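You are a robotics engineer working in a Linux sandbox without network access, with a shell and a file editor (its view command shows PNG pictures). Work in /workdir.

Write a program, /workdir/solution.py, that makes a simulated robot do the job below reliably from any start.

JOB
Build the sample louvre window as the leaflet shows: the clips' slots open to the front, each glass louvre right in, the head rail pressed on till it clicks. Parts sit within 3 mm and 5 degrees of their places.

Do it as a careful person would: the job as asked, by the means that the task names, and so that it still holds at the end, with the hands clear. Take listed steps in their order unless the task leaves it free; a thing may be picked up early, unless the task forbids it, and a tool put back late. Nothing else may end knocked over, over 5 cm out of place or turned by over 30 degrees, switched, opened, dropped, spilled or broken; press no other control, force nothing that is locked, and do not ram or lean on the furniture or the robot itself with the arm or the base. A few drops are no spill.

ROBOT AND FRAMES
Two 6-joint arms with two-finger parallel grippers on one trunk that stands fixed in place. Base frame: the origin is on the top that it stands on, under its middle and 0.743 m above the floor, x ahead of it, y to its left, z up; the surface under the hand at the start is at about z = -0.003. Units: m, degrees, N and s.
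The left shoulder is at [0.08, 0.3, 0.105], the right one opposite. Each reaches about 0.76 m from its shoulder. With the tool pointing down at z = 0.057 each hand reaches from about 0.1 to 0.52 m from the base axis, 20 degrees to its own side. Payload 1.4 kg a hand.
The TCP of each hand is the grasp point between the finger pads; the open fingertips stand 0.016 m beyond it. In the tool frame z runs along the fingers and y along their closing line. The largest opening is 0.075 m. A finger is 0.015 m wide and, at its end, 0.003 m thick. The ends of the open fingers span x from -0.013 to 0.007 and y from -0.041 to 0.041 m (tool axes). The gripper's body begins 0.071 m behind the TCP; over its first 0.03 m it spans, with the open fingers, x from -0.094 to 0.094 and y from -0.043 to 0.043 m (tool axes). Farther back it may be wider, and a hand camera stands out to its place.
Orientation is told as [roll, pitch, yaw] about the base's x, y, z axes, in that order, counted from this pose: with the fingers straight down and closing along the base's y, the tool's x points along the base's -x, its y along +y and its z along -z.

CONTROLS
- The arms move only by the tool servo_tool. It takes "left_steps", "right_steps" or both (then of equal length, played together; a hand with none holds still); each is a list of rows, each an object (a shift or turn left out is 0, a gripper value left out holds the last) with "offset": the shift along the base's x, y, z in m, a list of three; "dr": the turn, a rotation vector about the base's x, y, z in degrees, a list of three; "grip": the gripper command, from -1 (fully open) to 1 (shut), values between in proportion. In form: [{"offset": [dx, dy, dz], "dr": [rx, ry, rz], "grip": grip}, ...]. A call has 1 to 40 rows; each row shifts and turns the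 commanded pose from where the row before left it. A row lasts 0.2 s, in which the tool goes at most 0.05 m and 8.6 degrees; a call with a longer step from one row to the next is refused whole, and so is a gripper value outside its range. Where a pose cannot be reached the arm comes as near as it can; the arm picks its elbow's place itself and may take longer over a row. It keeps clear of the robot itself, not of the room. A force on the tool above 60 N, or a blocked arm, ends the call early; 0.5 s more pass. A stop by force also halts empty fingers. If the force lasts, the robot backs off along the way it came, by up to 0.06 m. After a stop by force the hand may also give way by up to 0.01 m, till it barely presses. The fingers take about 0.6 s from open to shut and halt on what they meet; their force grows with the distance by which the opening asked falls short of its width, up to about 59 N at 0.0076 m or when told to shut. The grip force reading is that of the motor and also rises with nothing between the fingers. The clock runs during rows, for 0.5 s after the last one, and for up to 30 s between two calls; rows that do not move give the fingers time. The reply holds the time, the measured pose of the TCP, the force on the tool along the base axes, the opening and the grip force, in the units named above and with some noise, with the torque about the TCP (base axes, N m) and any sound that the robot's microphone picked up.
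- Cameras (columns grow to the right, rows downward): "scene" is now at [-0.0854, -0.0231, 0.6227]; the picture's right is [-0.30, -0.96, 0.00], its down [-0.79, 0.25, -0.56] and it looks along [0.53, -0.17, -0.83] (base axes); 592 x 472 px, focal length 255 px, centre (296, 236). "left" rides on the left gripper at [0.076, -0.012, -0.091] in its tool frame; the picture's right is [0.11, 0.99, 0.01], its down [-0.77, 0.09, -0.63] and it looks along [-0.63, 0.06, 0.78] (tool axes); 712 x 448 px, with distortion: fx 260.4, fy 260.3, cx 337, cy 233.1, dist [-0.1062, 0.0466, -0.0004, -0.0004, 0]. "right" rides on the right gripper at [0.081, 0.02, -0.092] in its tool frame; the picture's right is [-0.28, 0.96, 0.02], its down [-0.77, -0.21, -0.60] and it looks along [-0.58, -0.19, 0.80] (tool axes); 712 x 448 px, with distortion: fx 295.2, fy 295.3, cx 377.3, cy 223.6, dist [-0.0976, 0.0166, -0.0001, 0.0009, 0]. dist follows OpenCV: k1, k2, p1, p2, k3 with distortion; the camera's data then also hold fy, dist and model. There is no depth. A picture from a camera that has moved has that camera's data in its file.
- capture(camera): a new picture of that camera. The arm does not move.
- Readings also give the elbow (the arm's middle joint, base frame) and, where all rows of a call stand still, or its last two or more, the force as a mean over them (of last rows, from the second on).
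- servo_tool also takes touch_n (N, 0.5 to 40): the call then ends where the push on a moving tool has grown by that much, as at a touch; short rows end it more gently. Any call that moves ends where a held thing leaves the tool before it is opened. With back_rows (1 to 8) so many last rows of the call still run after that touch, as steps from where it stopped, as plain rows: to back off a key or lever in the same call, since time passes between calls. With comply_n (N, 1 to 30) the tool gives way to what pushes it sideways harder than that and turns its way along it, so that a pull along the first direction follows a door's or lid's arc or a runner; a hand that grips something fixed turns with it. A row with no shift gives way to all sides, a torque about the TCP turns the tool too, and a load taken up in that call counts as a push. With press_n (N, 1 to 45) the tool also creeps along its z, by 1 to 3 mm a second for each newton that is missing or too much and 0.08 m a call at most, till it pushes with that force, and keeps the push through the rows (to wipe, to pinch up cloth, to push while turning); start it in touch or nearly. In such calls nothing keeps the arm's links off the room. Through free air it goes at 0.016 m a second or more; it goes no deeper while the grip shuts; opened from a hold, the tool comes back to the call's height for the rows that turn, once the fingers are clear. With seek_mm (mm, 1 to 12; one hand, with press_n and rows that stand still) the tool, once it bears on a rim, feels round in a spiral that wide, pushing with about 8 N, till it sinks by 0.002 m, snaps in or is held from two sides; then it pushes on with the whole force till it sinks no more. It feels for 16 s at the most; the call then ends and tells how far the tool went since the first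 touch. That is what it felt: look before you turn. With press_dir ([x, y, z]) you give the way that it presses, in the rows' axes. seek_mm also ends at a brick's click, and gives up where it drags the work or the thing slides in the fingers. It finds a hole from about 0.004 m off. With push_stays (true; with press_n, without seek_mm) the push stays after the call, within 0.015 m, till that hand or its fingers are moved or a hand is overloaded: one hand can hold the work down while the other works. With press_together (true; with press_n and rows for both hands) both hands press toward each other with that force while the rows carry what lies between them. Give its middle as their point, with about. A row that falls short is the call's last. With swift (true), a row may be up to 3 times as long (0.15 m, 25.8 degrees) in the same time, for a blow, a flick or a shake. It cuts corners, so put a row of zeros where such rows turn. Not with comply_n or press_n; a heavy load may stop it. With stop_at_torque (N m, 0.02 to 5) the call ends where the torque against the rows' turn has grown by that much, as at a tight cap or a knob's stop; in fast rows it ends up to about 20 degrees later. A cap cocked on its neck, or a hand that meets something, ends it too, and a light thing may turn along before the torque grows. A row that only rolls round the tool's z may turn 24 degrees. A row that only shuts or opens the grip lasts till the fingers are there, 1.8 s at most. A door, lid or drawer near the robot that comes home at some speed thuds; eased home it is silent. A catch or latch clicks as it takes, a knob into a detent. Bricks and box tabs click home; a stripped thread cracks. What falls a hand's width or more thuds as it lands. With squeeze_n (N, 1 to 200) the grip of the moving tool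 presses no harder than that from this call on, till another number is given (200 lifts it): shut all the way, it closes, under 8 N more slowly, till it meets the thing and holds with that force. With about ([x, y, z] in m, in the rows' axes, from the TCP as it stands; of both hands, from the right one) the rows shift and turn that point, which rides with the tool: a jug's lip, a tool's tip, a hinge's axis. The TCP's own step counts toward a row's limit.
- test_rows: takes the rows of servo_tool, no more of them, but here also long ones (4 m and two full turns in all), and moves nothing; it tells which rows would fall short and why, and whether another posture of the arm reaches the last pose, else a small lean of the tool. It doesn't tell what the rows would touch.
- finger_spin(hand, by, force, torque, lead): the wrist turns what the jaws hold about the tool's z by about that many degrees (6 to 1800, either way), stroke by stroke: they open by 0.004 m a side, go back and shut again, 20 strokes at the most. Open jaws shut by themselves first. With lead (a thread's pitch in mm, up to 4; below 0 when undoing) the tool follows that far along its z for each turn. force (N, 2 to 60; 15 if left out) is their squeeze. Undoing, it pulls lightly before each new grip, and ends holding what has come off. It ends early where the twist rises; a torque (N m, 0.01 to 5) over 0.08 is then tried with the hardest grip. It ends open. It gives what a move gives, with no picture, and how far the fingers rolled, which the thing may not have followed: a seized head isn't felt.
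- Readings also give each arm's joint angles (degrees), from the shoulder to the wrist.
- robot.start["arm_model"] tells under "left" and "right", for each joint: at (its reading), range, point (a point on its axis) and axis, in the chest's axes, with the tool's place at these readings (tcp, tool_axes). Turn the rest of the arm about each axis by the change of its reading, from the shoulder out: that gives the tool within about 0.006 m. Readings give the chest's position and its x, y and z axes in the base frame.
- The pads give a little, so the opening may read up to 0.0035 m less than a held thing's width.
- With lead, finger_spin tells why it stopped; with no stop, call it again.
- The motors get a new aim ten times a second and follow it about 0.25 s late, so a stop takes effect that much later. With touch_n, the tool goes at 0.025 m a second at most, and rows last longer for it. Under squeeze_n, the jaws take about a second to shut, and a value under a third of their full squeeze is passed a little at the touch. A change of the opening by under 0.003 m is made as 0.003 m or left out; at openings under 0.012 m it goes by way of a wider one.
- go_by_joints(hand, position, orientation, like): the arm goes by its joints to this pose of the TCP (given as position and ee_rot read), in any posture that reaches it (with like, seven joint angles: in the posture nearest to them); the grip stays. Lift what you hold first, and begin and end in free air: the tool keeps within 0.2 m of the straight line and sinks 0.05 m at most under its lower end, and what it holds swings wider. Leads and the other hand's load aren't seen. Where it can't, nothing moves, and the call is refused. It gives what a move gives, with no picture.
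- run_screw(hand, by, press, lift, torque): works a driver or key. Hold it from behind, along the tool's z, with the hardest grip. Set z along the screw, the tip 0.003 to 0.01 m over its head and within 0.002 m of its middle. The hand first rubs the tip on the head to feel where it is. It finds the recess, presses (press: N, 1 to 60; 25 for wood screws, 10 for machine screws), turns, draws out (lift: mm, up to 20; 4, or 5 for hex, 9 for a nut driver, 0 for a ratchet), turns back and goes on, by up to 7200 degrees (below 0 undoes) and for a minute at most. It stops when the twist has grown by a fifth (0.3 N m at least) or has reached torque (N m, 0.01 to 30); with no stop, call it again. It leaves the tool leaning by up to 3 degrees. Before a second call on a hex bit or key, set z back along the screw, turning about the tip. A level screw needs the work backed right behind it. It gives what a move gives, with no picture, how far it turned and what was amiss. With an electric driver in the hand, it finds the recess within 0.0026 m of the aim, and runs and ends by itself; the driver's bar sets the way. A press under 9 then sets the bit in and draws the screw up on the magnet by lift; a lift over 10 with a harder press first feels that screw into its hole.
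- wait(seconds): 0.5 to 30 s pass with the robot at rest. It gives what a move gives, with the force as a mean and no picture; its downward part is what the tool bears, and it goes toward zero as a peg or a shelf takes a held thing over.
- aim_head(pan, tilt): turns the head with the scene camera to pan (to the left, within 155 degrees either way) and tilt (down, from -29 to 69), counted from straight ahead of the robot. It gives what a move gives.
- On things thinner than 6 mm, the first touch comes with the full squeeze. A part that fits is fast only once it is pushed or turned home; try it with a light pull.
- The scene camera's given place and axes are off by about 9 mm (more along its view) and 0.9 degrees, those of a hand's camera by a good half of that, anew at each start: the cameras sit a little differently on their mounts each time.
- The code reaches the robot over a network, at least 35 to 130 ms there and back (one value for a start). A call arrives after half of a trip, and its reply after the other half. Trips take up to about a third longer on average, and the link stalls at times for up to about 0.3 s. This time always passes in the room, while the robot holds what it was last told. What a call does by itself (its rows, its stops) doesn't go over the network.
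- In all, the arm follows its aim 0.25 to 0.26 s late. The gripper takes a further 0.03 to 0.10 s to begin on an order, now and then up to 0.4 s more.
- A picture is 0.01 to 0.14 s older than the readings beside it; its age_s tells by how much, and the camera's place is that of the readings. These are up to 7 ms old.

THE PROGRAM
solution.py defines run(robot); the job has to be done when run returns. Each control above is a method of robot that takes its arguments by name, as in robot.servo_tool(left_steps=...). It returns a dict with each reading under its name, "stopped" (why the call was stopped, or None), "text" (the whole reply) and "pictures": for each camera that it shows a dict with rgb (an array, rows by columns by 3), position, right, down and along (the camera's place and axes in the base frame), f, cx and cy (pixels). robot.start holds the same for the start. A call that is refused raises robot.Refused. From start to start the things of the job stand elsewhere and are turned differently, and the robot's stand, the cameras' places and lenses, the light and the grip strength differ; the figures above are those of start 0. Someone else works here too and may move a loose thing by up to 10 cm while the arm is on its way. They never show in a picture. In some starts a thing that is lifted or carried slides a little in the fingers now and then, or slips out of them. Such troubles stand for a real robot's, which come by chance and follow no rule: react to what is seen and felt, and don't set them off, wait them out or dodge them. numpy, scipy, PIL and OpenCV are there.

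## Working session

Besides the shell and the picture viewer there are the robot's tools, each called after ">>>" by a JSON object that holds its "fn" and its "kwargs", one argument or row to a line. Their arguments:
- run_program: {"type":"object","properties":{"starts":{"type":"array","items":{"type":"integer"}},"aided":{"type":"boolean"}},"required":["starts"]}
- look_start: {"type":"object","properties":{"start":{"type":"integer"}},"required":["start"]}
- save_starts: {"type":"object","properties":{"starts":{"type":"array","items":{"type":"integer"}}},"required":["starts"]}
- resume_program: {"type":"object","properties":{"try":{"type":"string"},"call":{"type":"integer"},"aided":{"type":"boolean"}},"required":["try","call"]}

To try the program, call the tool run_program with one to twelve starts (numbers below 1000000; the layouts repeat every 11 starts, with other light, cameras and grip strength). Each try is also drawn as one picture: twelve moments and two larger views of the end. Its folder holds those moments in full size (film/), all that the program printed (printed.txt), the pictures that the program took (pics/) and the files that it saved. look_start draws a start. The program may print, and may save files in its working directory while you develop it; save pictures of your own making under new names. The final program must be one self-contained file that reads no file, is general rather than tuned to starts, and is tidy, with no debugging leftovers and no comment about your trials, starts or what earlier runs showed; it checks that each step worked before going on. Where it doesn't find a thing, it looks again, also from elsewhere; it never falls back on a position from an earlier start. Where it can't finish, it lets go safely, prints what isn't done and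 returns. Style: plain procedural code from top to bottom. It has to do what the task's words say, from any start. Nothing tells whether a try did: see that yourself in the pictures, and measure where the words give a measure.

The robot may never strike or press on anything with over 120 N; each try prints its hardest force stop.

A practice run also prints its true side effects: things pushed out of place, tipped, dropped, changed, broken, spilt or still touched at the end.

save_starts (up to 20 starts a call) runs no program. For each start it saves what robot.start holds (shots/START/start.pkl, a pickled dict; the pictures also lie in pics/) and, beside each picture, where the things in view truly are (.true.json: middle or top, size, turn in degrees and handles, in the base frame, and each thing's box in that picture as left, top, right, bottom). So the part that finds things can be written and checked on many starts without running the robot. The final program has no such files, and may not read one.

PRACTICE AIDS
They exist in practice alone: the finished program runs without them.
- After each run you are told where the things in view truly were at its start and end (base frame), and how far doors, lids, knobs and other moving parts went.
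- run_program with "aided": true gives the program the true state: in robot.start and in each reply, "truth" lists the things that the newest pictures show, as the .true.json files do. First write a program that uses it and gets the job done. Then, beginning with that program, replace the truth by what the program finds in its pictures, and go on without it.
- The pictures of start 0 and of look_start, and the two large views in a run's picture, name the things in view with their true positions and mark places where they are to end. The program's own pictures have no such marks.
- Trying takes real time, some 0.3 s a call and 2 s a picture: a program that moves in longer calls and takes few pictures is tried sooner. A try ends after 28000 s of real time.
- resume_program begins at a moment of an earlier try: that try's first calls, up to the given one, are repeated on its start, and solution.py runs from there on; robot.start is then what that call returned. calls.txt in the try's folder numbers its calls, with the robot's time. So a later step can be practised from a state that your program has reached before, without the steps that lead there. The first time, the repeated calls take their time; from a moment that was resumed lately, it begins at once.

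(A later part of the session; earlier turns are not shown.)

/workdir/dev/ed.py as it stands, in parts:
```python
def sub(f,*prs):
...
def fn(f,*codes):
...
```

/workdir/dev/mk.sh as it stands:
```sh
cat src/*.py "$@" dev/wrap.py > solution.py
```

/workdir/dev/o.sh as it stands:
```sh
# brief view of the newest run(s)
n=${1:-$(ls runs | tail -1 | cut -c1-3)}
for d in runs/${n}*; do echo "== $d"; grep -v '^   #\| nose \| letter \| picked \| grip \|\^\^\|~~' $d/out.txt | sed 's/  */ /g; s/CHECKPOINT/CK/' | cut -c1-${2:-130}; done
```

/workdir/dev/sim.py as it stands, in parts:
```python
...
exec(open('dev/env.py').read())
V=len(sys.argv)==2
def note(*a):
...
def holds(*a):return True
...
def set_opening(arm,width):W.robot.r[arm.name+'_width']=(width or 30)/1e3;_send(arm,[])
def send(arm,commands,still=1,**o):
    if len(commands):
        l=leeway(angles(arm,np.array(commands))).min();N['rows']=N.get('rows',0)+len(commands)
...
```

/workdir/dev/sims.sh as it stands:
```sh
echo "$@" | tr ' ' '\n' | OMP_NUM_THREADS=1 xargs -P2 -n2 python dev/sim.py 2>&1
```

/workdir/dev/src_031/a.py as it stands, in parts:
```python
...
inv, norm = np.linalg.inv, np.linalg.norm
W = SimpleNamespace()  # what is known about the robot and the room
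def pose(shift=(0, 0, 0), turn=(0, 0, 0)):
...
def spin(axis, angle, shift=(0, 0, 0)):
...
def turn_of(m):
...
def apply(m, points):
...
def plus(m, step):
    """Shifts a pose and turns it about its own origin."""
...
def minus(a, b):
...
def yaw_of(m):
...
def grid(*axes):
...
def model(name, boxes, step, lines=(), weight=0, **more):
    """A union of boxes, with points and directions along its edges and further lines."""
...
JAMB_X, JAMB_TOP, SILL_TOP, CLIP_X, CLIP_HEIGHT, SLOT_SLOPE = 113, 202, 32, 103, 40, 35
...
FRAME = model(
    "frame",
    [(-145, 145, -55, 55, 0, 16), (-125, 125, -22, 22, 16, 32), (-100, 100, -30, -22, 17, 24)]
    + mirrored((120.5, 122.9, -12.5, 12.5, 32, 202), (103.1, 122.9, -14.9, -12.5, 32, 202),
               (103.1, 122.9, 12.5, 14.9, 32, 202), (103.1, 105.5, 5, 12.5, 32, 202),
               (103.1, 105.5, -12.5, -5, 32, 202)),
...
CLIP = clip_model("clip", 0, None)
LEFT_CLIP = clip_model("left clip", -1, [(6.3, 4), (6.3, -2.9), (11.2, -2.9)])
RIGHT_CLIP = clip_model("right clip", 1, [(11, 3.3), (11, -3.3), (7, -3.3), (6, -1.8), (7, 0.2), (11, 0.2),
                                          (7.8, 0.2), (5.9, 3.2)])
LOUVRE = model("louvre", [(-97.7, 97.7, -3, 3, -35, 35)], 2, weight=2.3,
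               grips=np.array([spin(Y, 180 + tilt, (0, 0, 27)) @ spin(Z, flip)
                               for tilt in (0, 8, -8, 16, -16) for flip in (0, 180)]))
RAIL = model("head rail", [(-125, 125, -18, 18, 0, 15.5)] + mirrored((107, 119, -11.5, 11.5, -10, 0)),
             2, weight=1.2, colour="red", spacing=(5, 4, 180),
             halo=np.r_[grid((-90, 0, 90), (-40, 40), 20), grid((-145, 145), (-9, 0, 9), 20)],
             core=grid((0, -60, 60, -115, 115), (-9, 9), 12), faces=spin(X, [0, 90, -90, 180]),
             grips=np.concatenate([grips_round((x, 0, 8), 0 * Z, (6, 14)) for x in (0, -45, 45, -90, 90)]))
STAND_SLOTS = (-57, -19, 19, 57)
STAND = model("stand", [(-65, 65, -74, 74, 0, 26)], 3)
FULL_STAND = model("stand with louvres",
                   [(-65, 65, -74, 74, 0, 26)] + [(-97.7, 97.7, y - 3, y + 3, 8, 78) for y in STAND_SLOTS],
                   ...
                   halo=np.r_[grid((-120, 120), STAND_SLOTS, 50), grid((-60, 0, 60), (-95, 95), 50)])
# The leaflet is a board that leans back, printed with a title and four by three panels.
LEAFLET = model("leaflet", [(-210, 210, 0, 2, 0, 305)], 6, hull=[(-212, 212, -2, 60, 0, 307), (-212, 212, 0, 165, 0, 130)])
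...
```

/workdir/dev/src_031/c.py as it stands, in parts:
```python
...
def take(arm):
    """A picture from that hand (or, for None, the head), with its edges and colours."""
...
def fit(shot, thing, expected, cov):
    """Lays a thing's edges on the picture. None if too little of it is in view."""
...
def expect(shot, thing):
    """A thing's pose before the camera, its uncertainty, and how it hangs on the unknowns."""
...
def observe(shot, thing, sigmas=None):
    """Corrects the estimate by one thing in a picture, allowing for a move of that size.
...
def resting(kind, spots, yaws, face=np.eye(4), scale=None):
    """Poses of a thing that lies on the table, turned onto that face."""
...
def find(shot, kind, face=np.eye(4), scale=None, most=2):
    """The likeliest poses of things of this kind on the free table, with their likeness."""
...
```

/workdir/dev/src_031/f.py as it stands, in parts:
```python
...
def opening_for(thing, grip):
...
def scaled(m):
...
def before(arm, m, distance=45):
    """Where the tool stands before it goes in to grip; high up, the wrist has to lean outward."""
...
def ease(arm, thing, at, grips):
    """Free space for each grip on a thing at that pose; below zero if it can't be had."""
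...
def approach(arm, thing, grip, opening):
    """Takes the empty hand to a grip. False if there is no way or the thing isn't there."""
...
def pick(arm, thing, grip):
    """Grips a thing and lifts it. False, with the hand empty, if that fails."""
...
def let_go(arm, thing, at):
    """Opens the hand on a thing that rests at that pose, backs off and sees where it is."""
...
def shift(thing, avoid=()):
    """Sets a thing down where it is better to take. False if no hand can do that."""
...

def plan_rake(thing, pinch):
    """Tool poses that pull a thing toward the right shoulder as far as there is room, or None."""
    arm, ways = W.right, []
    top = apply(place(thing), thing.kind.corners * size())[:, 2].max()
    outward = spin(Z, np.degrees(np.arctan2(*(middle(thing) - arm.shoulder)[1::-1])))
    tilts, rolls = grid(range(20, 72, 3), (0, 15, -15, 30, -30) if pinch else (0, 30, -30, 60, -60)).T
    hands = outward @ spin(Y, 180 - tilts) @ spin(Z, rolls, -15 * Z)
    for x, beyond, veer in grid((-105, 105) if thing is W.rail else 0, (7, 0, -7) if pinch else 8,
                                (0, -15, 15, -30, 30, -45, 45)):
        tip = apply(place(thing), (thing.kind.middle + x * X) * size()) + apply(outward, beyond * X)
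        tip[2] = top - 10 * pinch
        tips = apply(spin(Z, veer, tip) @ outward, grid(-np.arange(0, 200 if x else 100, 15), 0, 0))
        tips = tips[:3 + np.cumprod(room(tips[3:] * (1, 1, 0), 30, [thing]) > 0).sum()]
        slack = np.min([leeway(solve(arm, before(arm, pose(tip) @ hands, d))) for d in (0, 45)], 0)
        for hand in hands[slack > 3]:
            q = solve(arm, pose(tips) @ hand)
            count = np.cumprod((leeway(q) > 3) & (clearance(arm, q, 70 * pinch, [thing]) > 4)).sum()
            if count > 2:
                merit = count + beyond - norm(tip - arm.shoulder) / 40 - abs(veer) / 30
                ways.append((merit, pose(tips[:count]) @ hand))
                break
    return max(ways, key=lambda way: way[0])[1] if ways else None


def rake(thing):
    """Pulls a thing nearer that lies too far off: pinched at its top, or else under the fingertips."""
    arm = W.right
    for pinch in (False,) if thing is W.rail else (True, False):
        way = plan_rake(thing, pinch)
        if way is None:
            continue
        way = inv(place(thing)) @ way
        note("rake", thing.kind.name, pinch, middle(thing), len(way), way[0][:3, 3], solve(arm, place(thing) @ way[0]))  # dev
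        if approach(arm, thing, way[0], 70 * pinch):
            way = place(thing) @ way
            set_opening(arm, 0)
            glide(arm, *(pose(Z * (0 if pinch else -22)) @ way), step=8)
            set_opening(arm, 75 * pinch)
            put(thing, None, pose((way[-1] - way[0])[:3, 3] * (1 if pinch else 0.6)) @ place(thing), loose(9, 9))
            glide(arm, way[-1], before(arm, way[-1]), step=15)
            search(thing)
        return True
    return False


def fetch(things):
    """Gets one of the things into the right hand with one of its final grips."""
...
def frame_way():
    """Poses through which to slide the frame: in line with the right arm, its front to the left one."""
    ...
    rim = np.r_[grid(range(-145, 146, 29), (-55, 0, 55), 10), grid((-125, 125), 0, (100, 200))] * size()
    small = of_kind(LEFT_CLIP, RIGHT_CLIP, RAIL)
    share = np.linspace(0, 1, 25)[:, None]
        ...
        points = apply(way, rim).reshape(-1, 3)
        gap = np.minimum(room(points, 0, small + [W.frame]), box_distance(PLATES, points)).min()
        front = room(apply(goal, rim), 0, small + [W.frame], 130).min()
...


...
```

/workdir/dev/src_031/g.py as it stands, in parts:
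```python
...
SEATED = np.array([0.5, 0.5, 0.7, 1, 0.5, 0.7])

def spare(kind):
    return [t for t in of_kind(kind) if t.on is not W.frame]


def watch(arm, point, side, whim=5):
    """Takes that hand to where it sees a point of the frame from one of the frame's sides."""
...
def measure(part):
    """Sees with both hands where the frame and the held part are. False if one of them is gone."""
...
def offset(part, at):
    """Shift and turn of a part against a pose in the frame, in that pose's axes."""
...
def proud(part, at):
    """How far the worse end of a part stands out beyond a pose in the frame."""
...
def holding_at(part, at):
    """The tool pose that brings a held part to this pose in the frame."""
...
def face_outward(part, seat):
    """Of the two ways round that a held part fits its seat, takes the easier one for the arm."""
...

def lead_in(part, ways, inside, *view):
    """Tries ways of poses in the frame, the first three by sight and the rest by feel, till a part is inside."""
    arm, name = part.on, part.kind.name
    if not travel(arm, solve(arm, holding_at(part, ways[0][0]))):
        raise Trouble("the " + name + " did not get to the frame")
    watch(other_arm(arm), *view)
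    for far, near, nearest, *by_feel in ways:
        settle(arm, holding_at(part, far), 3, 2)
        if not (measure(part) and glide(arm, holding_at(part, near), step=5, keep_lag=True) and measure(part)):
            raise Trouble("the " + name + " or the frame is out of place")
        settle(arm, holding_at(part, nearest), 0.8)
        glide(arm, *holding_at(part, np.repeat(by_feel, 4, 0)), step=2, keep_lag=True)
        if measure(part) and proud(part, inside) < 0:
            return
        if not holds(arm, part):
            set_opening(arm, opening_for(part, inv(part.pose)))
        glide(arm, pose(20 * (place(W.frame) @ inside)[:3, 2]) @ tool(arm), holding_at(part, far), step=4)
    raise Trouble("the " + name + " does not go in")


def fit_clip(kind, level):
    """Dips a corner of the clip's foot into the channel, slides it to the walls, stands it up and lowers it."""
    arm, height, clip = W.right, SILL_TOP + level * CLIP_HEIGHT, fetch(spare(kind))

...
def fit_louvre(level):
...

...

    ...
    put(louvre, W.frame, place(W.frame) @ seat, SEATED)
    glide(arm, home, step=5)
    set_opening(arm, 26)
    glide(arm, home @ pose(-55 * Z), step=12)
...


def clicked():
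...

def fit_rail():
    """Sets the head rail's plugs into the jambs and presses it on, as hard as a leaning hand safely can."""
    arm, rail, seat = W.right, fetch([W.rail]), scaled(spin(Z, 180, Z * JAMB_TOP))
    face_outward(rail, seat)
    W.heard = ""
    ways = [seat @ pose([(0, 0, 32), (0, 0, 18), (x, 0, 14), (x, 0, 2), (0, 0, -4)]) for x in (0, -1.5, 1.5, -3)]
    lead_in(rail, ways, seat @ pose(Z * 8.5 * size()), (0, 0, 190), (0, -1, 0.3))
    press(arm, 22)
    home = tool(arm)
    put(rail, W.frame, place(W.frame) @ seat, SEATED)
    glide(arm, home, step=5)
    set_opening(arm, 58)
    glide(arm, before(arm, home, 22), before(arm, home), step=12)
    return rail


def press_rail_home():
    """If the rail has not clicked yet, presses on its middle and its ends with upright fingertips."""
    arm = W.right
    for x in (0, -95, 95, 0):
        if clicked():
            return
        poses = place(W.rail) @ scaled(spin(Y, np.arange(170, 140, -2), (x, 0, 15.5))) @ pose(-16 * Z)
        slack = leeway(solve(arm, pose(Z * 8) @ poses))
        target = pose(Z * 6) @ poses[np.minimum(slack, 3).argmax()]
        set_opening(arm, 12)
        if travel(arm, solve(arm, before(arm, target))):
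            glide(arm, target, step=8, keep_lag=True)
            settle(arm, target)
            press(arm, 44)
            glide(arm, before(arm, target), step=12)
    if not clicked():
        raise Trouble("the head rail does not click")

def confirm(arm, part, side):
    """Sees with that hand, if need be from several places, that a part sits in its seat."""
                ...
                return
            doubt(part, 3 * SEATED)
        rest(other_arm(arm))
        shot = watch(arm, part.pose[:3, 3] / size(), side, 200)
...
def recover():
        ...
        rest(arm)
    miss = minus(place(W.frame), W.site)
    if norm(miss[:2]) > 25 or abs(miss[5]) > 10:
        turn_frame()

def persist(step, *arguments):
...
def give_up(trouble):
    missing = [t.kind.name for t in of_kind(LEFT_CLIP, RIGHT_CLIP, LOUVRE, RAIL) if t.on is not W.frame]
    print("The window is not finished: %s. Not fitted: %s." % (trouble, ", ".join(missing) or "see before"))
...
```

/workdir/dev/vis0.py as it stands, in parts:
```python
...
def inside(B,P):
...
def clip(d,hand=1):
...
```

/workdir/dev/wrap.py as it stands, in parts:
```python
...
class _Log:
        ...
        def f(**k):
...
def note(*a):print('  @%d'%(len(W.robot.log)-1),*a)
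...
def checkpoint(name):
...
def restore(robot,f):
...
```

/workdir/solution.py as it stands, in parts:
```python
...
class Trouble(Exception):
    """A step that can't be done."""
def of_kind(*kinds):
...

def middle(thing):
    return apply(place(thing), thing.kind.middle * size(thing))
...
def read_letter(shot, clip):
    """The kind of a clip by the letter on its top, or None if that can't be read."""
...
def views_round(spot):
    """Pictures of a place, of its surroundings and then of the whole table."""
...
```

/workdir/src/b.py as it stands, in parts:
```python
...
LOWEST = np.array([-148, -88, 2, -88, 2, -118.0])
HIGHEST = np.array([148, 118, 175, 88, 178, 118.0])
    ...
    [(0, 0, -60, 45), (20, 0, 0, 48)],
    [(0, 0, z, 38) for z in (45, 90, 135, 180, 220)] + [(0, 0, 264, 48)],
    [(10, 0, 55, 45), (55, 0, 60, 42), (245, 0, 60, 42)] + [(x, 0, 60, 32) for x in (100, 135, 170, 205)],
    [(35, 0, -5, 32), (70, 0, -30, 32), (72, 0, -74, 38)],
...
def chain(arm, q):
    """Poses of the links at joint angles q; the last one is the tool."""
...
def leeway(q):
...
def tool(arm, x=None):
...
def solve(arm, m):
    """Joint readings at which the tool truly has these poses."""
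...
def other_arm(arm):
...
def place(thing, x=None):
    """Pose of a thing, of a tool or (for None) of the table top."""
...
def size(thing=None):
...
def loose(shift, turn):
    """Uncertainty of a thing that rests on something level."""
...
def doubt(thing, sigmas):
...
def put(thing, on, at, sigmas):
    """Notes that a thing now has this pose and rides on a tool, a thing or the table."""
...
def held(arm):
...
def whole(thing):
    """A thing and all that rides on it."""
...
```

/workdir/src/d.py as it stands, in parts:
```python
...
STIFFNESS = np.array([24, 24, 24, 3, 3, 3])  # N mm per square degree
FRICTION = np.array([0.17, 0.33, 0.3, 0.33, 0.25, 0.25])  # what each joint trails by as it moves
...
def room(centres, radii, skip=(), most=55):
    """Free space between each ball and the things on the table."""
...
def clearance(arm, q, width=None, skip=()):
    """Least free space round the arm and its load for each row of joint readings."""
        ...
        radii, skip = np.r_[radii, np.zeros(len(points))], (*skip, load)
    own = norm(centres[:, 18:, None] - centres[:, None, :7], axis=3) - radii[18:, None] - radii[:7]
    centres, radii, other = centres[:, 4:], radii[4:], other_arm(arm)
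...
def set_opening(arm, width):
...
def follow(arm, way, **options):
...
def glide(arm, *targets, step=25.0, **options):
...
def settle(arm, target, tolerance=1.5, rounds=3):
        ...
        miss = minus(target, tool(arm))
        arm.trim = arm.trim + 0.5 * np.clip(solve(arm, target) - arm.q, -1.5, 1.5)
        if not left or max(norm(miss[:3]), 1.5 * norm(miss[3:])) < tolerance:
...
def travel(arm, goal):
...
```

View /workdir/dev/a.png

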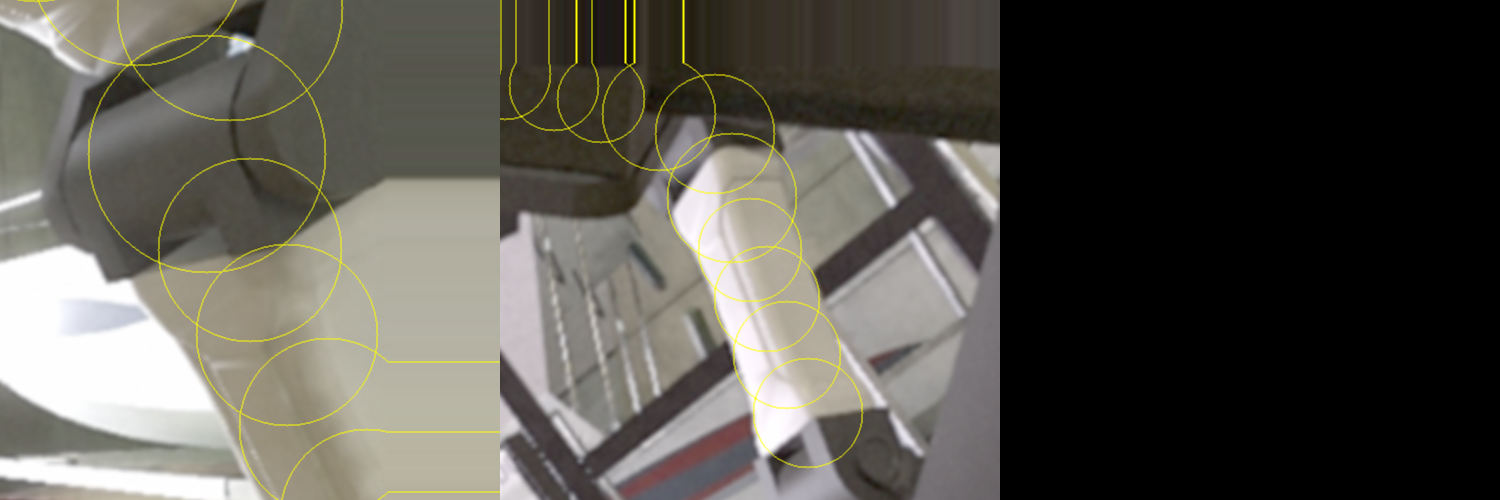

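View /workdir/runs/028_start45/film.png

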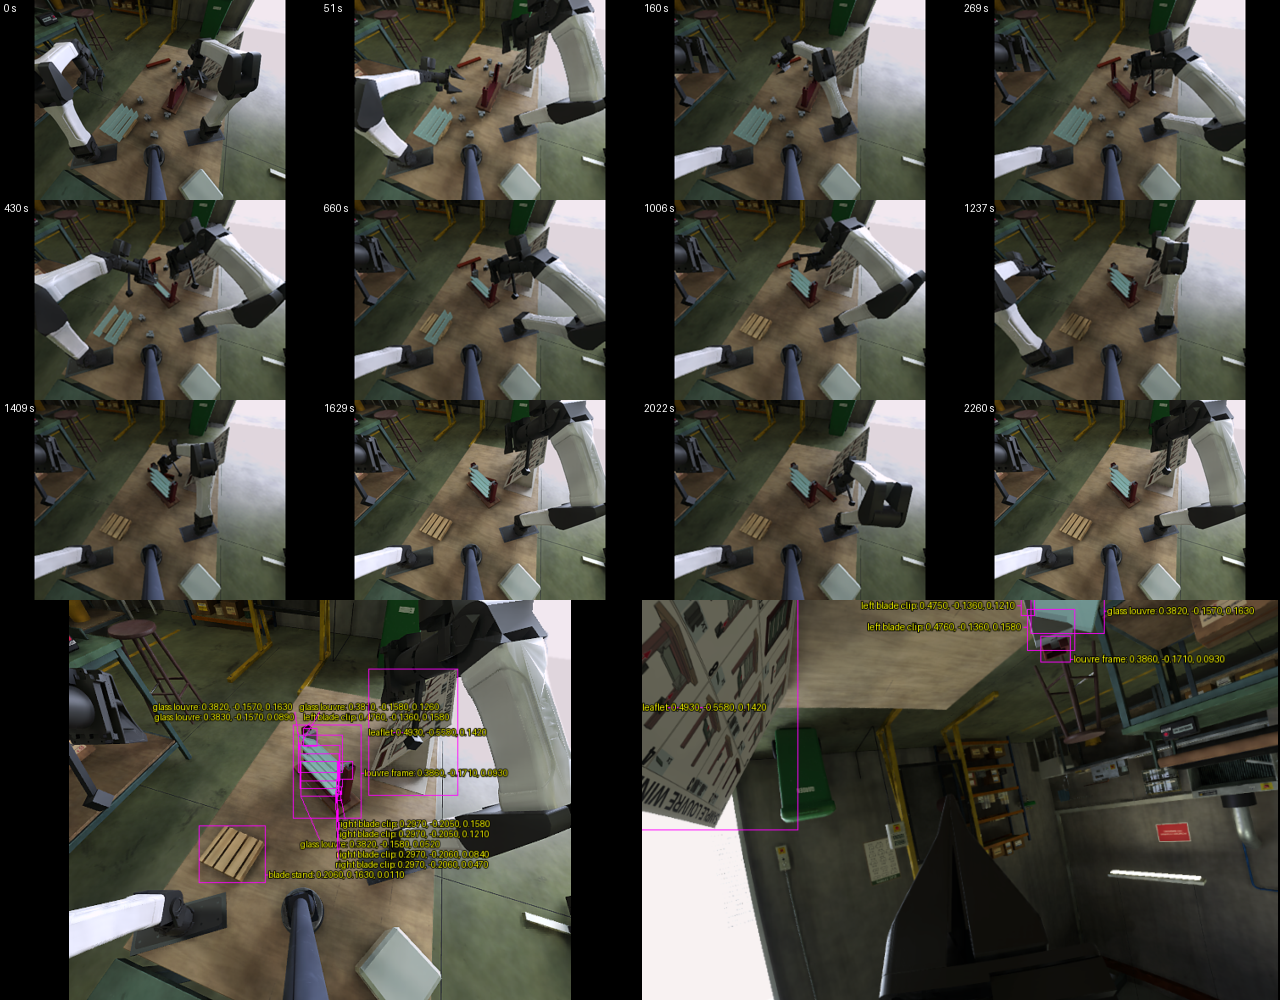

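```bash
cd /workdir && for r in runs/028* runs/024* runs/022*; do echo $r; grep ' way \|dragged\|picked frame' $r/out.txt | sed 's/  */ /g' | cut -c1-100|head -9; done
```

```text
runs/028_start45
 @55 way [ 383.57 -142.19] 141.75801382825642 -154.0 0
 @60 picked frame 27.799999999999997 [ 0.41 0.02 0.06 -0.12 0.27 -0.03]
 @62 dragged [ -6.56 -12.81 1.16 -3.74 0.72 -4.62]
 @65 dragged [ 1.87 -14.56 -0.25 -1. 0.18 2.83]
 @68 dragged [ 4.54 -25.71 -0.15 0.01 -0.01 -4.2 ]
runs/028_start47
 @47 way [ 373.85 -198.02] 47.80378213102286 -162.0 1
 @68 picked frame 21.7 [ 0.01 0.35 1.99 0.31 -0.21 -0.48]
 @70 dragged [ 8.86 -6.67 -3.83 -1.11 0.05 -3.89]
 @73 dragged [ 3.4 5.31 1.49 2.03 0.48 -0.28]
 @76 dragged [ 8.84 32.01 -0.08 -0.02 0.02 -4.26]
 @82 picked frame 32.300000000000004 [ 0.84 -0.74 2.16 0.12 -0.09 -0.04]
 @84 dragged [ 4.45 0.31 -0.97 -0.02 -0.45 -5.96]
 @87 dragged [ 6.56 -2.79 0.01 -0.77 -1.62 -1.27]
 @90 dragged [ 3.97 23.23 -0.42 -0. -0.01 -6.31]
runs/028_start48
 @44 way [ 345.79 -135. ] -148.38227315499213 -149.99999999999997 0
 @49 picked frame 31.7 [-0.54 0.09 0.5 -0.09 -0.2 -0.14]
 @51 dragged [28.82 0.01 6.05 -0.21 -6.72 -1.06]
 @54 dragged [21.09 -0.34 -0.02 -0.24 -0.17 0.19]
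 @57 dragged [21.15 -0.82 -0.01 -0. -0.01 0.02]
runs/028_start53
 @58 way [ 383.57 -142.19] 70.6799799788632 -154.0 1
 @79 picked frame 18.4 [ 0.2 -0.15 1.43 0.1 -0.14 -0.05]
 @81 dragged [-30.09 -24.04 5.18 -6.38 6.97 -7.11]
 @84 dragged [-10.44 2.19 -9.85 1.4 0.77 0.94]
 @96 dragged [ 33.17 -111.03 0.12 0. -0.01 -178.57]
 @103 way [ 371.77 -120. ] 21.764401072727996 -149.99999999999994 0
 @108 picked frame 27.599999999999998 [ 0.08 0.65 0.22 -0.03 -0.12 0.37]
 @110 dragged [-0.4 -2.94 0.38 -1.46 0.75 2.69]
 @113 dragged [-5.74 -2.42 0.37 -0.5 1.12 0.87]
runs/024_start33
runs/022_start33
 @40 way [ 379.88 -170.76] -151.95453297341575 -158.0 0
 @46 picked frame 28.6 [-0.45 -0.02 1.04 0.25 -0.01 -0.08]
runs/022_start43
 @46 way [ 379.88 -170.76] 62.756738652162056 -158.00000000000006 1
 @66 picked frame 20.400000000000002 [-0.31 0.14 -3.93 -0.14 0.28 0.06]
 @77 picked frame 30.8 [ 0.82 -0.69 -0.4 0.1 0.17 -0.35]
```

```bash
cd /workdir && cat > /tmp/e.py <<'E'
exec(open('dev/ed.py').read())
sub('b','[(0, 0, z, 38) for z in (45, 90, 135, 180, 220)] + [(0, 0, 264, 48)],',
 '[(0, 0, z, 38) for z in (45, 90, 135, 180)] + [(0, 0, 220, 45), (0, -20, 264, 44), (0, 20, 264, 44)],',
 '[(10, 0, 55, 45), (55, 0, 60, 42)','[(10, 0, 55, 50), (55, 0, 60, 42)')
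sub('d','own = norm(centres[:, 18:, None] - centres[:, None, :7], axis=3) - radii[18:, None] - radii[:7]','own = norm(centres[:, 19:, None] - centres[:, None, :7], axis=3) - radii[19:, None] - radii[:7]',
 'arm.trim + 0.5 * np.clip(solve','arm.trim + 0.4 * np.clip(solve')
fn('d','''
def give(arm, q, point):
    """How far each joint gives way to one newton that pushes this point of the tool upward."""
    heights = np.array([apply(chain(arm, q + d)[-1], point)[2] for d in np.eye(7, 6)])
    return (heights[:6] - heights[6]) / STIFFNESS


def order(arm, q):
    """The tool command for these joint readings, allowing for the sag under the hand's load."""
    load = held(arm)
    if load:
        q = q + load.kind.weight * size() ** 3 * give(arm, q, load.pose[:3, 3])
    return chain(arm, np.clip(q + arm.trim, LOWEST + 0.5, HIGHEST - 0.5))[-1]
''')
sub('a','2, weight=1.2, colour="red"','2, weight=1.4, colour="red"')
s=open('src/a.py').read();a=s.index('FULL_STAND = ');b=s.index('# The leaflet is a board')
s=s[:a]+s[b:]
s=s.rstrip()+'''


def loaded_stand(slots):
    slots = sorted(slots, key=abs)
    return model("stand with louvres", [*STAND.boxes, *[(-97.7, 97.7, y - 3, y + 3, 8, 78) for y in slots]],
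                 3, colour="cyan", spacing=(5, 4, 180 if len(slots) == 4 else 360), faces=spin(X, [0]),
                 core=grid((0, -88, 88), slots, (68, 35)),
                 halo=np.r_[grid((-120, 120), slots, 50), grid((-60, 0, 60), (-95, 95), 50)])


FULL_STAND = loaded_stand(STAND_SLOTS)
'''
open('src/a.py','w').write(s)
fn('e','''
def close_look(thing, distance, side=Z, cone=50):
    """A picture of a thing by the nearer hand, or else the other one, or None."""
    at = middle(thing)
    shots = (look(arm, at, distance, side, cone, thing, whim=60) for arm in W.arms[::1 if at[1] > 50 else -1])
    return next(filter(None, shots), None)


def turn_letter_out(clip):
    """Settles which end of a clip, whose outline is known, bears its letter. False if it is another clip."""
    for _ in range(4):
        end = place(clip)[:3, 2]
        shot = end[2] > -0.5 and close_look(clip, 190, end + 0.9 * Z, 35 + 25 * end[2])
        if shot and not observe(shot, clip, loose(3, 3)):
            return False
        if shot and read_letter(shot, clip):
            return read_letter(shot, clip) is clip.kind
        clip.pose = clip.pose @ spin(X, 180)
    clip.pose = clip.pose @ spin(X, 180)
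    return place(clip)[2, 2] < -0.5
''','''
def make_out(shot, thing, last):
    """Puts a lost thing where it fits this picture best. False if it fits nowhere."""
    kind, witness, merits = CLIP if hasattr(thing.kind, "letter") else thing.kind, thing, []
    if thing is W.stand:
        kind, witness = loaded_stand([t.pose[1, 3] / size() for t in whole(thing)[1:]]), whole(thing)[1]
    if thing is not W.frame:
        observe(shot, W.frame)
    put(thing, None, pose(-1000 * Z), loose(4, 4))
    for rate, at in [f for face in kind.faces[:5] for f in find(shot, kind, face) if f[0] > 0.25]:
        if len(kind.faces) == 1 and at[:3, 0] @ last[:3, 0] < 0:
            at = at @ spin(Z, 180)
        put(thing, None, at, loose(5, 4))
        fitted = fit(shot, witness, *expect(shot, witness)[:2])
        if fitted and fitted.count > 50 and fitted.match > 0.55:
            merits.append((fitted.match + rate / 3 + 0.04 * at[2, 2], at))
    note("cands", np.round([m[0] for m in merits], 2))  # dev
    put(thing, None, max(merits, key=lambda merit: merit[0])[1] if merits else last, loose(5, 4))
    return bool(merits) and observe(shot, thing)


def search(thing):
    """Finds a thing again that isn't where it was thought to be."""
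    note("search", thing.kind.name, middle(thing))  # dev
    thing = W.stand if thing.on is W.stand else thing
    last = place(thing)
    for shot in () if thing.kind is LOUVRE else filter(None, views_round(middle(thing))):
        if make_out(shot, thing, last):
            shot = close_look(thing, 170 + thing.kind.radius, cone=65)
            if shot and make_out(shot, thing, last) and (
                    not hasattr(thing.kind, "letter") or read_letter(shot, thing) is thing.kind
                    or turn_letter_out(thing)):
                note("found", middle(thing), turn_of(place(thing)))  # dev
                return
    put(thing, None, last, loose(4, 4))
    raise Trouble("the " + thing.kind.name + " is not to be found")
''')
fn('f','''
def plan_rake(thing, pinch):
    """Tool poses that pull a thing toward the right shoulder as far as there is room, or None."""
    arm, ways = W.right, []
    top = apply(place(thing), thing.kind.corners * size())[:, 2].max()
    outward = spin(Z, np.degrees(np.arctan2(*(middle(thing) - arm.shoulder)[1::-1])))
    tilts, rolls = grid(range(20, 72, 3), (0, 15, -15, 30, -30) if pinch else (0, 30, -30, 60, -60)).T
    hands = np.concatenate([outward @ spin(Z, swing) @ spin(Y, 180 - tilts) @ spin(Z, rolls, -15 * Z)
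                            for swing in (0, 20, -20)])
    for x, beyond, veer in grid((-95, 95) if thing is W.rail else 0, (7, 0, -7) if pinch else (34, 26, 18, 10),
                                (0, -15, 15, -30, 30, -45, 45)):
        tip = apply(place(thing), (thing.kind.middle + x * X) * size()) + apply(outward, beyond * X)
        tip[2] = top - 10 * pinch
        tips = apply(spin(Z, veer, tip) @ outward, grid(-np.arange(0, 200 if x else 100, 15), 0, 0))
        free = (room(tips * (1, 1, 0), 30, [thing]) > 0) & (norm(tips - arm.shoulder, axis=1) > 440)
        tips = tips[:3 + np.cumprod(free[3:]).sum()]
        slack = np.min([leeway(solve(arm, before(arm, pose(tip) @ hands, d))) for d in (0, 45)], 0)
        for hand in hands[slack > 3]:
            q = solve(arm, pose(tips) @ hand)
            gaps = np.where(leeway(q) > 3, clearance(arm, q, 70 * pinch, [thing]), 0)
            count = np.cumprod(gaps > 4).sum()
            if count > 2:
                merit = count + beyond + gaps[:count].min() - norm(tip - arm.shoulder) / 40 - abs(veer) / 30
                ways.append((merit, pose(tips[:count]) @ hand))
                if gaps[:count].min() > 12:
                    break
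    return max(ways, key=lambda way: way[0])[1] if ways else None
''','''
def rake(thing):
    """Pulls a thing nearer that lies too far off: pinched at its top, or else hooked by its far edge."""
    arm = W.right
    for pinch in (False,) if thing is W.rail else (True, False):
        way = plan_rake(thing, pinch) if norm(middle(thing) - arm.shoulder) > 460 else None
        if way is None:
            continue
        way = inv(place(thing)) @ way
        note("rake", thing.kind.name, pinch, middle(thing), len(way), way[0][:3, 3], solve(arm, place(thing) @ way[0]))  # dev
        if approach(arm, thing, way[0], 70 * pinch):
            way = place(thing) @ way
            set_opening(arm, 0)
            glide(arm, *(pose(Z * (0 if pinch else -14)) @ way), step=8)
            set_opening(arm, 75 * pinch)
            put(thing, None, pose((way[-1] - way[0])[:3, 3] * (1 if pinch else 0.6)) @ place(thing), loose(9, 9))
            glide(arm, pose(Z * 12) @ way[-1], before(arm, way[-1]), step=15)
            search(thing)
        return True
    return False
''','''
def on_site(shift, turn):
    miss = minus(place(W.frame), W.site)
    return norm(miss[:2]) < shift and abs(miss[5]) < turn


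def drag(way):
    """Slides the frame, held by a jamb, as far through these poses as one grip allows."""
    arm, frame = W.right, W.frame
    grips = scaled([spin(Z, yaw, (side * JAMB_X, 0, JAMB_TOP - 36)) @ spin(Y, 180 + tilt) for tilt, side, yaw
                    in grid((0, -12, 12, -24, 24, -36, 36, -50), (-1, 1), (0, 180, 90, 270))])
    fine = [(gap > 0) & (leeway(q) > 4) & (clearance(arm, q, 30, whole(frame)) > 8)
            for gap, q in zip(ease(arm, frame, place(frame), grips), (solve(arm, way @ grip) for grip in grips))]
    reached = np.cumprod(fine, 1).sum(1)
    note("drag", reached.max())  # dev
    if reached.max() < 2 or not pick(arm, frame, grips[reached.argmax()]):
        return
    way, grip = way[:reached.max()], inv(way[0]) @ tool(arm)
    glide(arm, *(way[1:] @ grip), step=12)
    aim = way[-1]
    for _ in range(3):
        seen = observe(take(arm), frame, np.full(6, 4.0))
        miss = minus(way[-1], place(frame)) * (1, 1, 0, 0, 0, 1)
        note("dragged", seen, minus(way[-1], place(frame)))  # dev
        if not seen or max(norm(miss[:2]) / 8, abs(miss[5]) / 3) < 1:
            break
        aim = plus(aim, 0.8 * miss)
        glide(arm, aim @ grip, step=8)
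    glide(arm, tool(arm))
    let_go(arm, frame, resting(FRAME, place(frame)[:2, 3], yaw_of(place(frame))))
    note("dragged", minus(place(frame), way[-1]))  # dev


def turn_frame():
    """Clears the way and slides the frame to where both hands can work on it."""
    for _ in range(6):
        way, swept = frame_way()
        W.site = way[-1]
        note("way", way[-1][:2, 3], yaw_of(way[0]), yaw_of(way[-1]), len(swept))  # dev
        for thing in swept:
            if thing is not W.rail:
                shift(thing, way)
        drag(way)
        if on_site(25, 7):
            return
    raise Trouble("the frame can't be turned toward the hands")
''')
sub('f','small = of_kind(LEFT_CLIP, RIGHT_CLIP, RAIL)','small = spare(LEFT_CLIP, RIGHT_CLIP, RAIL)','small + [W.frame]','small + whole(W.frame)')
sub('e','''def middle(thing):''','''def spare(*kinds):
    return [t for t in of_kind(*kinds) if t.on is not W.frame]


def middle(thing):''')
sub('g','''def spare(kind):
    return [t for t in of_kind(kind) if t.on is not W.frame]


''','','''    miss = minus(place(W.frame), W.site)
    if norm(miss[:2]) > 25 or abs(miss[5]) > 10:
''','''    if not on_site(25, 10):
''','[t.kind.name for t in of_kind(LEFT_CLIP, RIGHT_CLIP, LOUVRE, RAIL) if t.on is not W.frame]','[t.kind.name for t in spare(LEFT_CLIP, RIGHT_CLIP, LOUVRE, RAIL)]',
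'''            doubt(part, 3 * SEATED)
''','''            put(part, W.frame, place(W.frame) @ part.pose, SEATED)
''')
E
python /tmp/e.py; grep -n "keep_lag" src/*.py
```

```text
src/g.py:58:        if not (measure(part) and glide(arm, holding_at(part, near), step=5, keep_lag=True) and measure(part)):
src/g.py:61:        glide(arm, *holding_at(part, np.repeat(by_feel, 4, 0)), step=2, keep_lag=True)
src/g.py:120:        glide(arm, holding_at(louvre, at(-3)), step=3, keep_lag=True)
src/g.py:172:            glide(arm, target, step=8, keep_lag=True)
```

```bash
cd /workdir && cat > /tmp/e.py <<'E'
exec(open('dev/ed.py').read())
fn('g','''
def lead_in(part, ways, inside, *view):
    """Tries ways of poses in the frame, the first three by sight and the rest by feel, till a part is inside."""
    arm, name = part.on, part.kind.name
    if not travel(arm, solve(arm, holding_at(part, ways[0][0]))):
        raise Trouble("the " + name + " did not get to the frame")
    watch(other_arm(arm), *view)
    for far, near, nearest, *by_feel in ways:
        for at, tolerance in ((near, 3), (nearest, 1.3)):
            if not measure(part):
                raise Trouble("the " + name + " or the frame is out of place")
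            glide(arm, holding_at(part, at), step=5)
            settle(arm, holding_at(part, at), tolerance, 2)
        note("nearest", offset(part, nearest))  # dev
        glide(arm, *holding_at(part, np.repeat(by_feel, 4, 0)), step=2)
        if measure(part) and proud(part, inside) < 0:
            return
        if not holds(arm, part):
            set_opening(arm, opening_for(part, inv(part.pose)))
        glide(arm, pose(20 * (place(W.frame) @ inside)[:3, 2]) @ tool(arm), holding_at(part, far), step=4)
        settle(arm, holding_at(part, far), 3, 1)
    raise Trouble("the " + name + " does not go in")
''','''
def press(arm, at, point, force):
    """Presses down with a point of the tool, ever harder till the rail clicks or that force is reached."""
    q = solve(arm, at)
    way = q - np.outer(np.arange(0, force + 5, 4), give(arm, q, point))
    for i in range(1, len(way)):
        if clicked() or arm.force[2] > force or not follow(arm, way[[i]], still=2):
            break
        note("pressed", 4 * i, arm.force, minus(tool(arm), at))  # dev
    follow(arm, way[i - 1::-1])
''','''
def fit_rail():
    """Sets the head rail's plugs into the jambs and pushes them down to their catches."""
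    arm, rail, seat = W.right, fetch([W.rail]), scaled(spin(Z, 180, Z * JAMB_TOP))
    face_outward(rail, seat)
    W.heard = ""
    ways = [seat @ pose([(0, 0, 32), (0, 0, 18), (x, 0, 14), (x, 0, 2), (0, 0, -4)]) for x in (0, -1.5, 1.5, -3)]
    lead_in(rail, ways, seat @ pose(Z * 8.5 * size()), (0, 0, 190), (0, -1, 0.3))
    press(arm, tool(arm), 10 * Z, 10)
    home = tool(arm)
    put(rail, W.frame, place(W.frame) @ seat, SEATED)
    glide(arm, home)
    set_opening(arm, 58)
    glide(arm, before(arm, home, 22), before(arm, home), step=12)
''','''
def press_rail_home():
    """Till the rail clicks, presses on its middle and its ends with the fingers as upright as they go."""
    arm = W.right
    for x in (0, 70, -50, 0):
        poses = place(W.frame) @ scaled(spin(Z, 180, (x, 0, JAMB_TOP + 17))) @ spin(Y, np.arange(170, 140, -2))
        poses = poses @ pose(-16 * Z)
        target = poses[np.minimum(leeway(solve(arm, poses)), 5).argmax()]
        if not clicked() and travel(arm, solve(arm, before(arm, target))):
            set_opening(arm, 12)
            glide(arm, pose(Z * 6) @ target, step=8)
            settle(arm, pose(Z * 6) @ target, 2, 2)
            press(arm, target, 16 * Z, 52)
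            glide(arm, pose(Z * 6) @ target, before(arm, target), step=12)
    if not clicked():
        raise Trouble("the head rail does not click")
''')
sub('g','''    for _ in range(3):
        glide(arm, holding_at(louvre, at(-3)), step=3, keep_lag=True)
''','''    for beyond in (4, 9, 15):
        glide(arm, holding_at(louvre, at(-beyond)), step=3)
''','''    glide(arm, home, step=5)
    set_opening(arm, 26)''','''    glide(arm, home)
    set_opening(arm, 26)''')
sub('dev/sim.py',"def send(arm,commands,still=1,**o):","def send(arm,commands,still=1,**o):\n    arm.trim=0*arm.trim","V=len(sys.argv)==2","V=len(sys.argv)==2;FRICTION=FRICTION*0")
E
python /tmp/e.py; cat > dev/t5.py <<'E'


def run(robot):
    restore(robot,'/workdir/runs/028_start45/ck_G3.pkl')
    persist(fit_rail)
    checkpoint('rail')
    press_rail_home()
    confirm(W.left, W.rail, (0, -1, 0.3))
    rest(W.right)
E
sh dev/mk.sh dev/t5.py; time sh dev/sims.sh 1 4 6 8 10 3
```

```text
6 the louvre does not go in {'rows': 830, 'drag': 1} 3 s
1 the louvre does not go in {'rows': 803, 'drag': 1} 4 s
8 the louvre does not go in {'rows': 816, 'drag': 1} 3 s
4 the louvre does not go in {'rows': 882, 'drag': 1} 4 s
10 the louvre does not go in {'rows': 998, 'shift': 1, 'drag': 2} 6 s
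3 the louvre does not go in {'rows': 1159, 'shift': 2, 'drag': 2} 7 s
real	0m20.194s
user	0m27.684s
sys	0m0.844s
```

```bash
cd /workdir && sed -i 's/FRICTION=FRICTION\*0/FRICTION=FRICTION*0;LOUVRE.weight=RAIL.weight=0/; s/not in(.picked./not in("nearest","dragged","picked"/' dev/sim.py && time sh dev/sims.sh 1 4 6 8 10 3
```

```text
6 ok {'rows': 2162, 'drag': 1, 'level': 4, 'shift': 3, 'rake': 1} 11 s
1 ok {'rows': 2389, 'drag': 1, 'level': 4, 'shift': 6, 'rake': 1} 24 s
8 ok {'rows': 2298, 'drag': 1, 'level': 4, 'shift': 5, 'rake': 1} 14 s
4 ok {'rows': 2327, 'drag': 1, 'level': 4, 'shift': 6, 'rake': 1} 19 s
10 ok {'rows': 2860, 'shift': 12, 'drag': 2, 'level': 4, 'rake': 2} 31 s
3 ok {'rows': 2689, 'shift': 9, 'drag': 2, 'level': 4, 'rake': 2} 49 s
real	1m45.455s
user	2m24.360s
sys	0m3.450s
```

>>> {"fn": "resume_program", "kwargs": {
  "try": "028_start45",
  "call": 519
}}

```text
start 45: the program ran to its end; ended at 1206 s after 129 calls; force stops 0; side effects: none; picture: runs/033_start45/film.png
truly, at the start (base frame, m): louvre frame middle [0.349, -0.213, 0.093], turned 141.0 degrees; left blade clip middle [0.62, -0.27, 0.017], turned 45.0 degrees; right blade clip middle [0.699, -0.33, 0.017], turned -64.0 degrees; glass louvre middle [0.239, 0.205, 0.039], turned 141.0 degrees; left blade clip middle [0.352, 0.044, 0.017], turned -70.0 degrees; right blade clip middle [0.211, 0.011, 0.017], turned 125.0 degrees; glass louvre middle [0.217, 0.177, 0.039], turned 141.0 degrees; left blade clip middle [0.541, -0.288, 0.017], turned -176.0 degrees; right blade clip middle [0.205, -0.112, 0.017], turned 156.0 degrees; glass louvre middle [0.195, 0.15, 0.039], turned 141.0 degrees; left blade clip middle [0.105, -0.019, 0.017],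 turned 157.0 degrees; right blade clip middle [0.627, -0.396, 0.017], turned 139.0 degrees; glass louvre middle [0.173, 0.122, 0.039], turned 141.0 degrees; head rail middle [0.737, -0.149, 0.01], turned -73.0 degrees; blade stand middle [0.206, 0.163, 0.011], turned 141.0 degrees; leaflet middle [0.493, -0.552, 0.142], turned 141.0 degrees
truly, at the end (base frame, m): louvre frame middle [0.386, -0.171, 0.093], turned -159.0 degrees; left blade clip middle [0.475, -0.136, 0.158], turned -159.0 degrees; right blade clip middle [0.297, -0.206, 0.158], turned -159.0 degrees; glass louvre middle [0.382, -0.158, 0.089], turned -159.0 degrees; left blade clip middle [0.476, -0.136, 0.084], turned -159.0 degrees; right blade clip middle [0.297, -0.206, 0.121], turned -159.0 degrees; glass louvre middle [0.382, -0.158, 0.052], turned -159.0 degrees; left blade clip middle [0.476, -0.136, 0.047], turned -159.0 degrees; right blade clip middle [0.297, -0.206, 0.084], turned -159.0 degrees; glass louvre middle [0.381, -0.158, 0.126], turned -159.0 degrees; left blade clip middle [0.475, -0.136, 0.121], turned -158.0 degrees; right blade clip middle [0.297, -0.206, 0.047], turned -159.0 degrees; glass louvre middle [0.38, -0.158, 0.163], turned -159.0 degrees; head rail middle [0.42, -0.287, 0.018], turned -15.0 degrees; blade stand middle [0.206, 0.163, 0.011], turned 141.0 degrees; leaflet middle [0.493, -0.553, 0.142], turned 141.0 degrees
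```

```bash
cd /workdir && sh dev/o.sh "" 150
```

```text
== runs/033_start45
 @0 rake head rail False [ 739.67 -145.5 13.17] 14 [-89.61 -20.69 21.45] [ 0.28 72.16 36.01 7.2 79.21 54.88]
 @10 search head rail [ 625.61 -171.45 13.11]
 @11 cands []
 @12 cands []
 @14 cands []
 @16 cands [0.8]
 @18 cands [0.86]
 @18 found [ 604.15 -214.7 13.14] [ 0. 0. 64.47]
 @35 nearest [-0.18 -0.13 -0.56 0.03 -0.1 0.11]
 @38 proud head rail [ 3.29 -0.45 -7.47 -0.32 -0.99 -0.12]
 @39 pressed 4 [-3. -1.5 1.7] [-0.32 -0.18 -1.51 -0.09 0.16 0.04]
 @40 pressed 8 [-3.2 -0.5 5.3] [-0.59 -0.19 -2.07 -0.11 0.29 0. ]
 @41 pressed 12 [-2.9 -1.1 8.7] [-1.82 -0.3 -4.09 -0.34 0.86 0.13]
 @45 CK rail
 @51 pressed 4 [0.7 1. 1.4] [ -5.32 -1.91 -10.38 -1.22 2.98 0.01]
 @52 pressed 8 [-1.1 0.5 0.8] [ -4.8 -1.93 -18.61 -1.84 4.6 0.03]
 @53 pressed 12 [2.5 0.1 1.5] [ -6.2 -2.63 -28.54 -2.65 6.49 -0.02]
 @54 pressed 16 [-0.7 -0.2 0.6] [ -6.2 -2.63 -37.52 -3.32 8.16 -0.08]
 @55 pressed 20 [-2.3 -0.4 2. ] [ -5.94 -2.62 -38.77 -3.44 8.55 -0.05]
 @56 pressed 24 [ 1.3 -0.5 7.7] [ -6.14 -2.62 -39.47 -3.58 8.83 -0.08]
 @57 pressed 28 [-2.4 -0.6 10.3] [ -6.09 -2.69 -40.24 -3.55 9.06 -0.03]
 @58 pressed 32 [-0.8 -0.9 14.7] [ -6.26 -2.36 -40.74 -3.5 9.18 0.09]
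 @59 pressed 36 [ 0.5 0. 19.3] [ -6.23 -2.38 -41.19 -3.53 9.27 0.05]
 @60 pressed 40 [ 0.1 -0.6 22.3] [ -6.79 -2.19 -42.78 -3.7 9.96 0.14]
 @61 pressed 44 [-1.2 -1.5 25.4] [ -6.92 -2.52 -44.86 -3.91 10.53 0.09]
 @62 pressed 48 [ 0.4 0. 28.5] [ -6.63 -2.23 -47.46 -4.13 11.08 0.12]
 @63 pressed 52 [-0.2 -0.2 31.3] [ -6.68 -2.33 -48.02 -4.2 11.27 0.1 ]
 @64 pressed 56 [ 2.9 0.5 37.6] [ -6.77 -1.78 -48.59 -4.05 11.44 0.16]
 @72 pressed 4 [0.1 0.4 0.2] [-3.03 -1.59 -5.91 -0.96 2.35 -0.01]
 @73 pressed 8 [ 0.1 -1.1 1.2] [ -3.56 -1.17 -12.13 -1.68 4.02 -0.02]
 @74 pressed 12 [ 0. -0.2 1.3] [ -4.3 -1.71 -16.89 -2.18 5.22 0.01]
 @75 pressed 16 [-0.6 -1.1 0.2] [ -4.23 -1.7 -24.47 -2.87 6.88 -0.03]
 @76 pressed 20 [1.2 0.8 1.1] [ -5.89 -2.56 -28.88 -3.21 7.7 0.03]
 @77 pressed 24 [-1.3 -0.5 1.5] [ -5.48 -2.25 -37.64 -3.86 9.39 0.01]
 @78 pressed 28 [0.8 0.7 4.8] [ -5.43 -2.3 -37.95 -3.85 9.39 -0.01]
 @79 pressed 32 [ 0.3 -1. 7.8] [ -5.15 -1.95 -38.75 -3.89 9.64 0.04]
 @80 pressed 36 [-0.2 -1.1 10.9] [ -5.11 -2.01 -39.32 -3.95 9.79 0.09]
 @81 pressed 40 [-0.8 0.1 14.3] [ -5.24 -1.69 -39.75 -4. 9.88 -0. ]
 @82 pressed 44 [ 1.8 0.4 20.9] [ -4.89 -1.33 -40.84 -4.14 10.57 0.11]
 @83 pressed 48 [ 0.9 -0.9 22. ] [ -5.75 -1.6 -42.08 -4.33 10.95 0.08]
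 @84 pressed 52 [ 0.7 0.1 25.3] [ -5.25 -1.41 -44.53 -4.51 11.51 0.09]
 @85 pressed 56 [ 1. 1.1 28.2] [ -5.53 -1.44 -45.44 -4.57 11.67 0.1 ]
 @93 pressed 4 [-5.2 -3. -3.8] [ 5.3 2.33 -12.11 -0.47 1. 0.21]
 @94 pressed 8 [-7.4 -2.6 -5.1] [ 5.52 2.42 -22.04 -1.02 2.64 0.01]
 @95 pressed 12 [-0.8 0. -0.6] [ 5.57 3.29 -31.87 -1.81 4.5 0.2 ]
 @96 pressed 16 [1.7 0.3 4.4] [ 5.3 2.9 -36.97 -2.16 5.3 0.17]
 @97 pressed 20 [0.9 0.6 7. ] [ 5.58 3.12 -37.68 -2.2 5.4 0.18]
 @98 pressed 24 [-1.2 -0.4 9.5] [ 6.03 3.32 -38.94 -2.38 5.84 0.17]
 @99 pressed 28 [-1.3 -0.8 13.3] [ 6.25 3.6 -39.48 -2.48 6.12 0.17]
 @100 pressed 32 [-2.8 -1.7 15.6] [ 6.29 3.64 -40.53 -2.57 6.41 0.21]
 @101 pressed 36 [-0.9 0. 23.1] [ 6.2 3.53 -41.4 -2.63 6.57 0.26]
 @102 pressed 40 [-2.4 -1.4 22.9] [ 5.47 3.58 -42.76 -2.64 6.87 0.25]
 @103 pressed 44 [-2.6 -1.5 25.9] [ 6.61 4.25 -47.57 -2.93 7.88 0.51]
 @104 pressed 48 [-3.9 -2.3 28.6] [ 5.77 4.11 -48.39 -2.93 7.94 0.37]
 @105 pressed 52 [-4.3 -2.7 32.1] [ 6.01 4.6 -49.04 -2.82 8.11 0.41]
 @106 pressed 56 [-4.5 -2.9 36.5] [ 5.98 4.7 -49.66 -2.85 8.2 0.42]
 @114 pressed 4 [-0.6 0. 0.8] [-1.11 -0.54 -3.29 -0.73 1.49 0.02]
 @115 pressed 8 [0.5 0.7 1.5] [ -0.82 -0.36 -16.24 -1.59 3.93 0.03]
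 @116 pressed 12 [ 0.2 -1.6 -0.5] [ 0.17 -0.06 -24.45 -2.28 5.49 0.04]
 @117 pressed 16 [-0.4 -0.6 1.2] [ -1.64 -0.76 -29.55 -2.64 6.55 -0.2 ]
 @118 pressed 20 [-1. -0.5 1.9] [ -0.45 -0.54 -38.15 -3.32 8.09 0.04]
 @119 pressed 24 [-0.4 -1.3 4.6] [ -0.51 -0.38 -38.55 -3.31 8.2 -0.1 ]
 @120 pressed 28 [-0.6 0.3 9.8] [ -0.59 -0.41 -39.26 -3.42 8.39 -0.1 ]
 @121 pressed 32 [-1.5 -0.7 12.7] [ -0.7 0.04 -40.03 -3.3 8.68 0.05]
 @122 pressed 36 [-0.2 -1.1 17.9] [ -0.8 0.15 -40.69 -3.36 8.77 -0.07]
 @123 pressed 40 [-0.6 0.4 21.5] [ -0.8 -0.04 -41.64 -3.5 9.19 0.06]
 @124 pressed 44 [-2.4 -1.5 24. ] [ -1.37 0.09 -43.38 -3.57 9.65 0.05]
 @125 pressed 48 [-0.2 -0.6 25.7] [ -1.27 0.22 -46.81 -3.87 10.41 0.13]
 @126 pressed 52 [-0.8 -1.3 30.3] [ -1.17 0.79 -47.94 -3.84 10.88 0.09]
 @127 pressed 56 [ 1. -0.4 33.9] [ -1.19 0.86 -48.32 -3.88 10.98 0.11]
Traceback (most recent call last):
 File "solution.py", line 1753, in run
 try:_run(L)
 File "solution.py", line 1724, in run
 press_rail_home()
 File "solution.py", line 1619, in press_rail_home
 raise Trouble("the head rail does not click")
<run_path>.Trouble: the head rail does not click

cpu 16 real 390 calls 130
```

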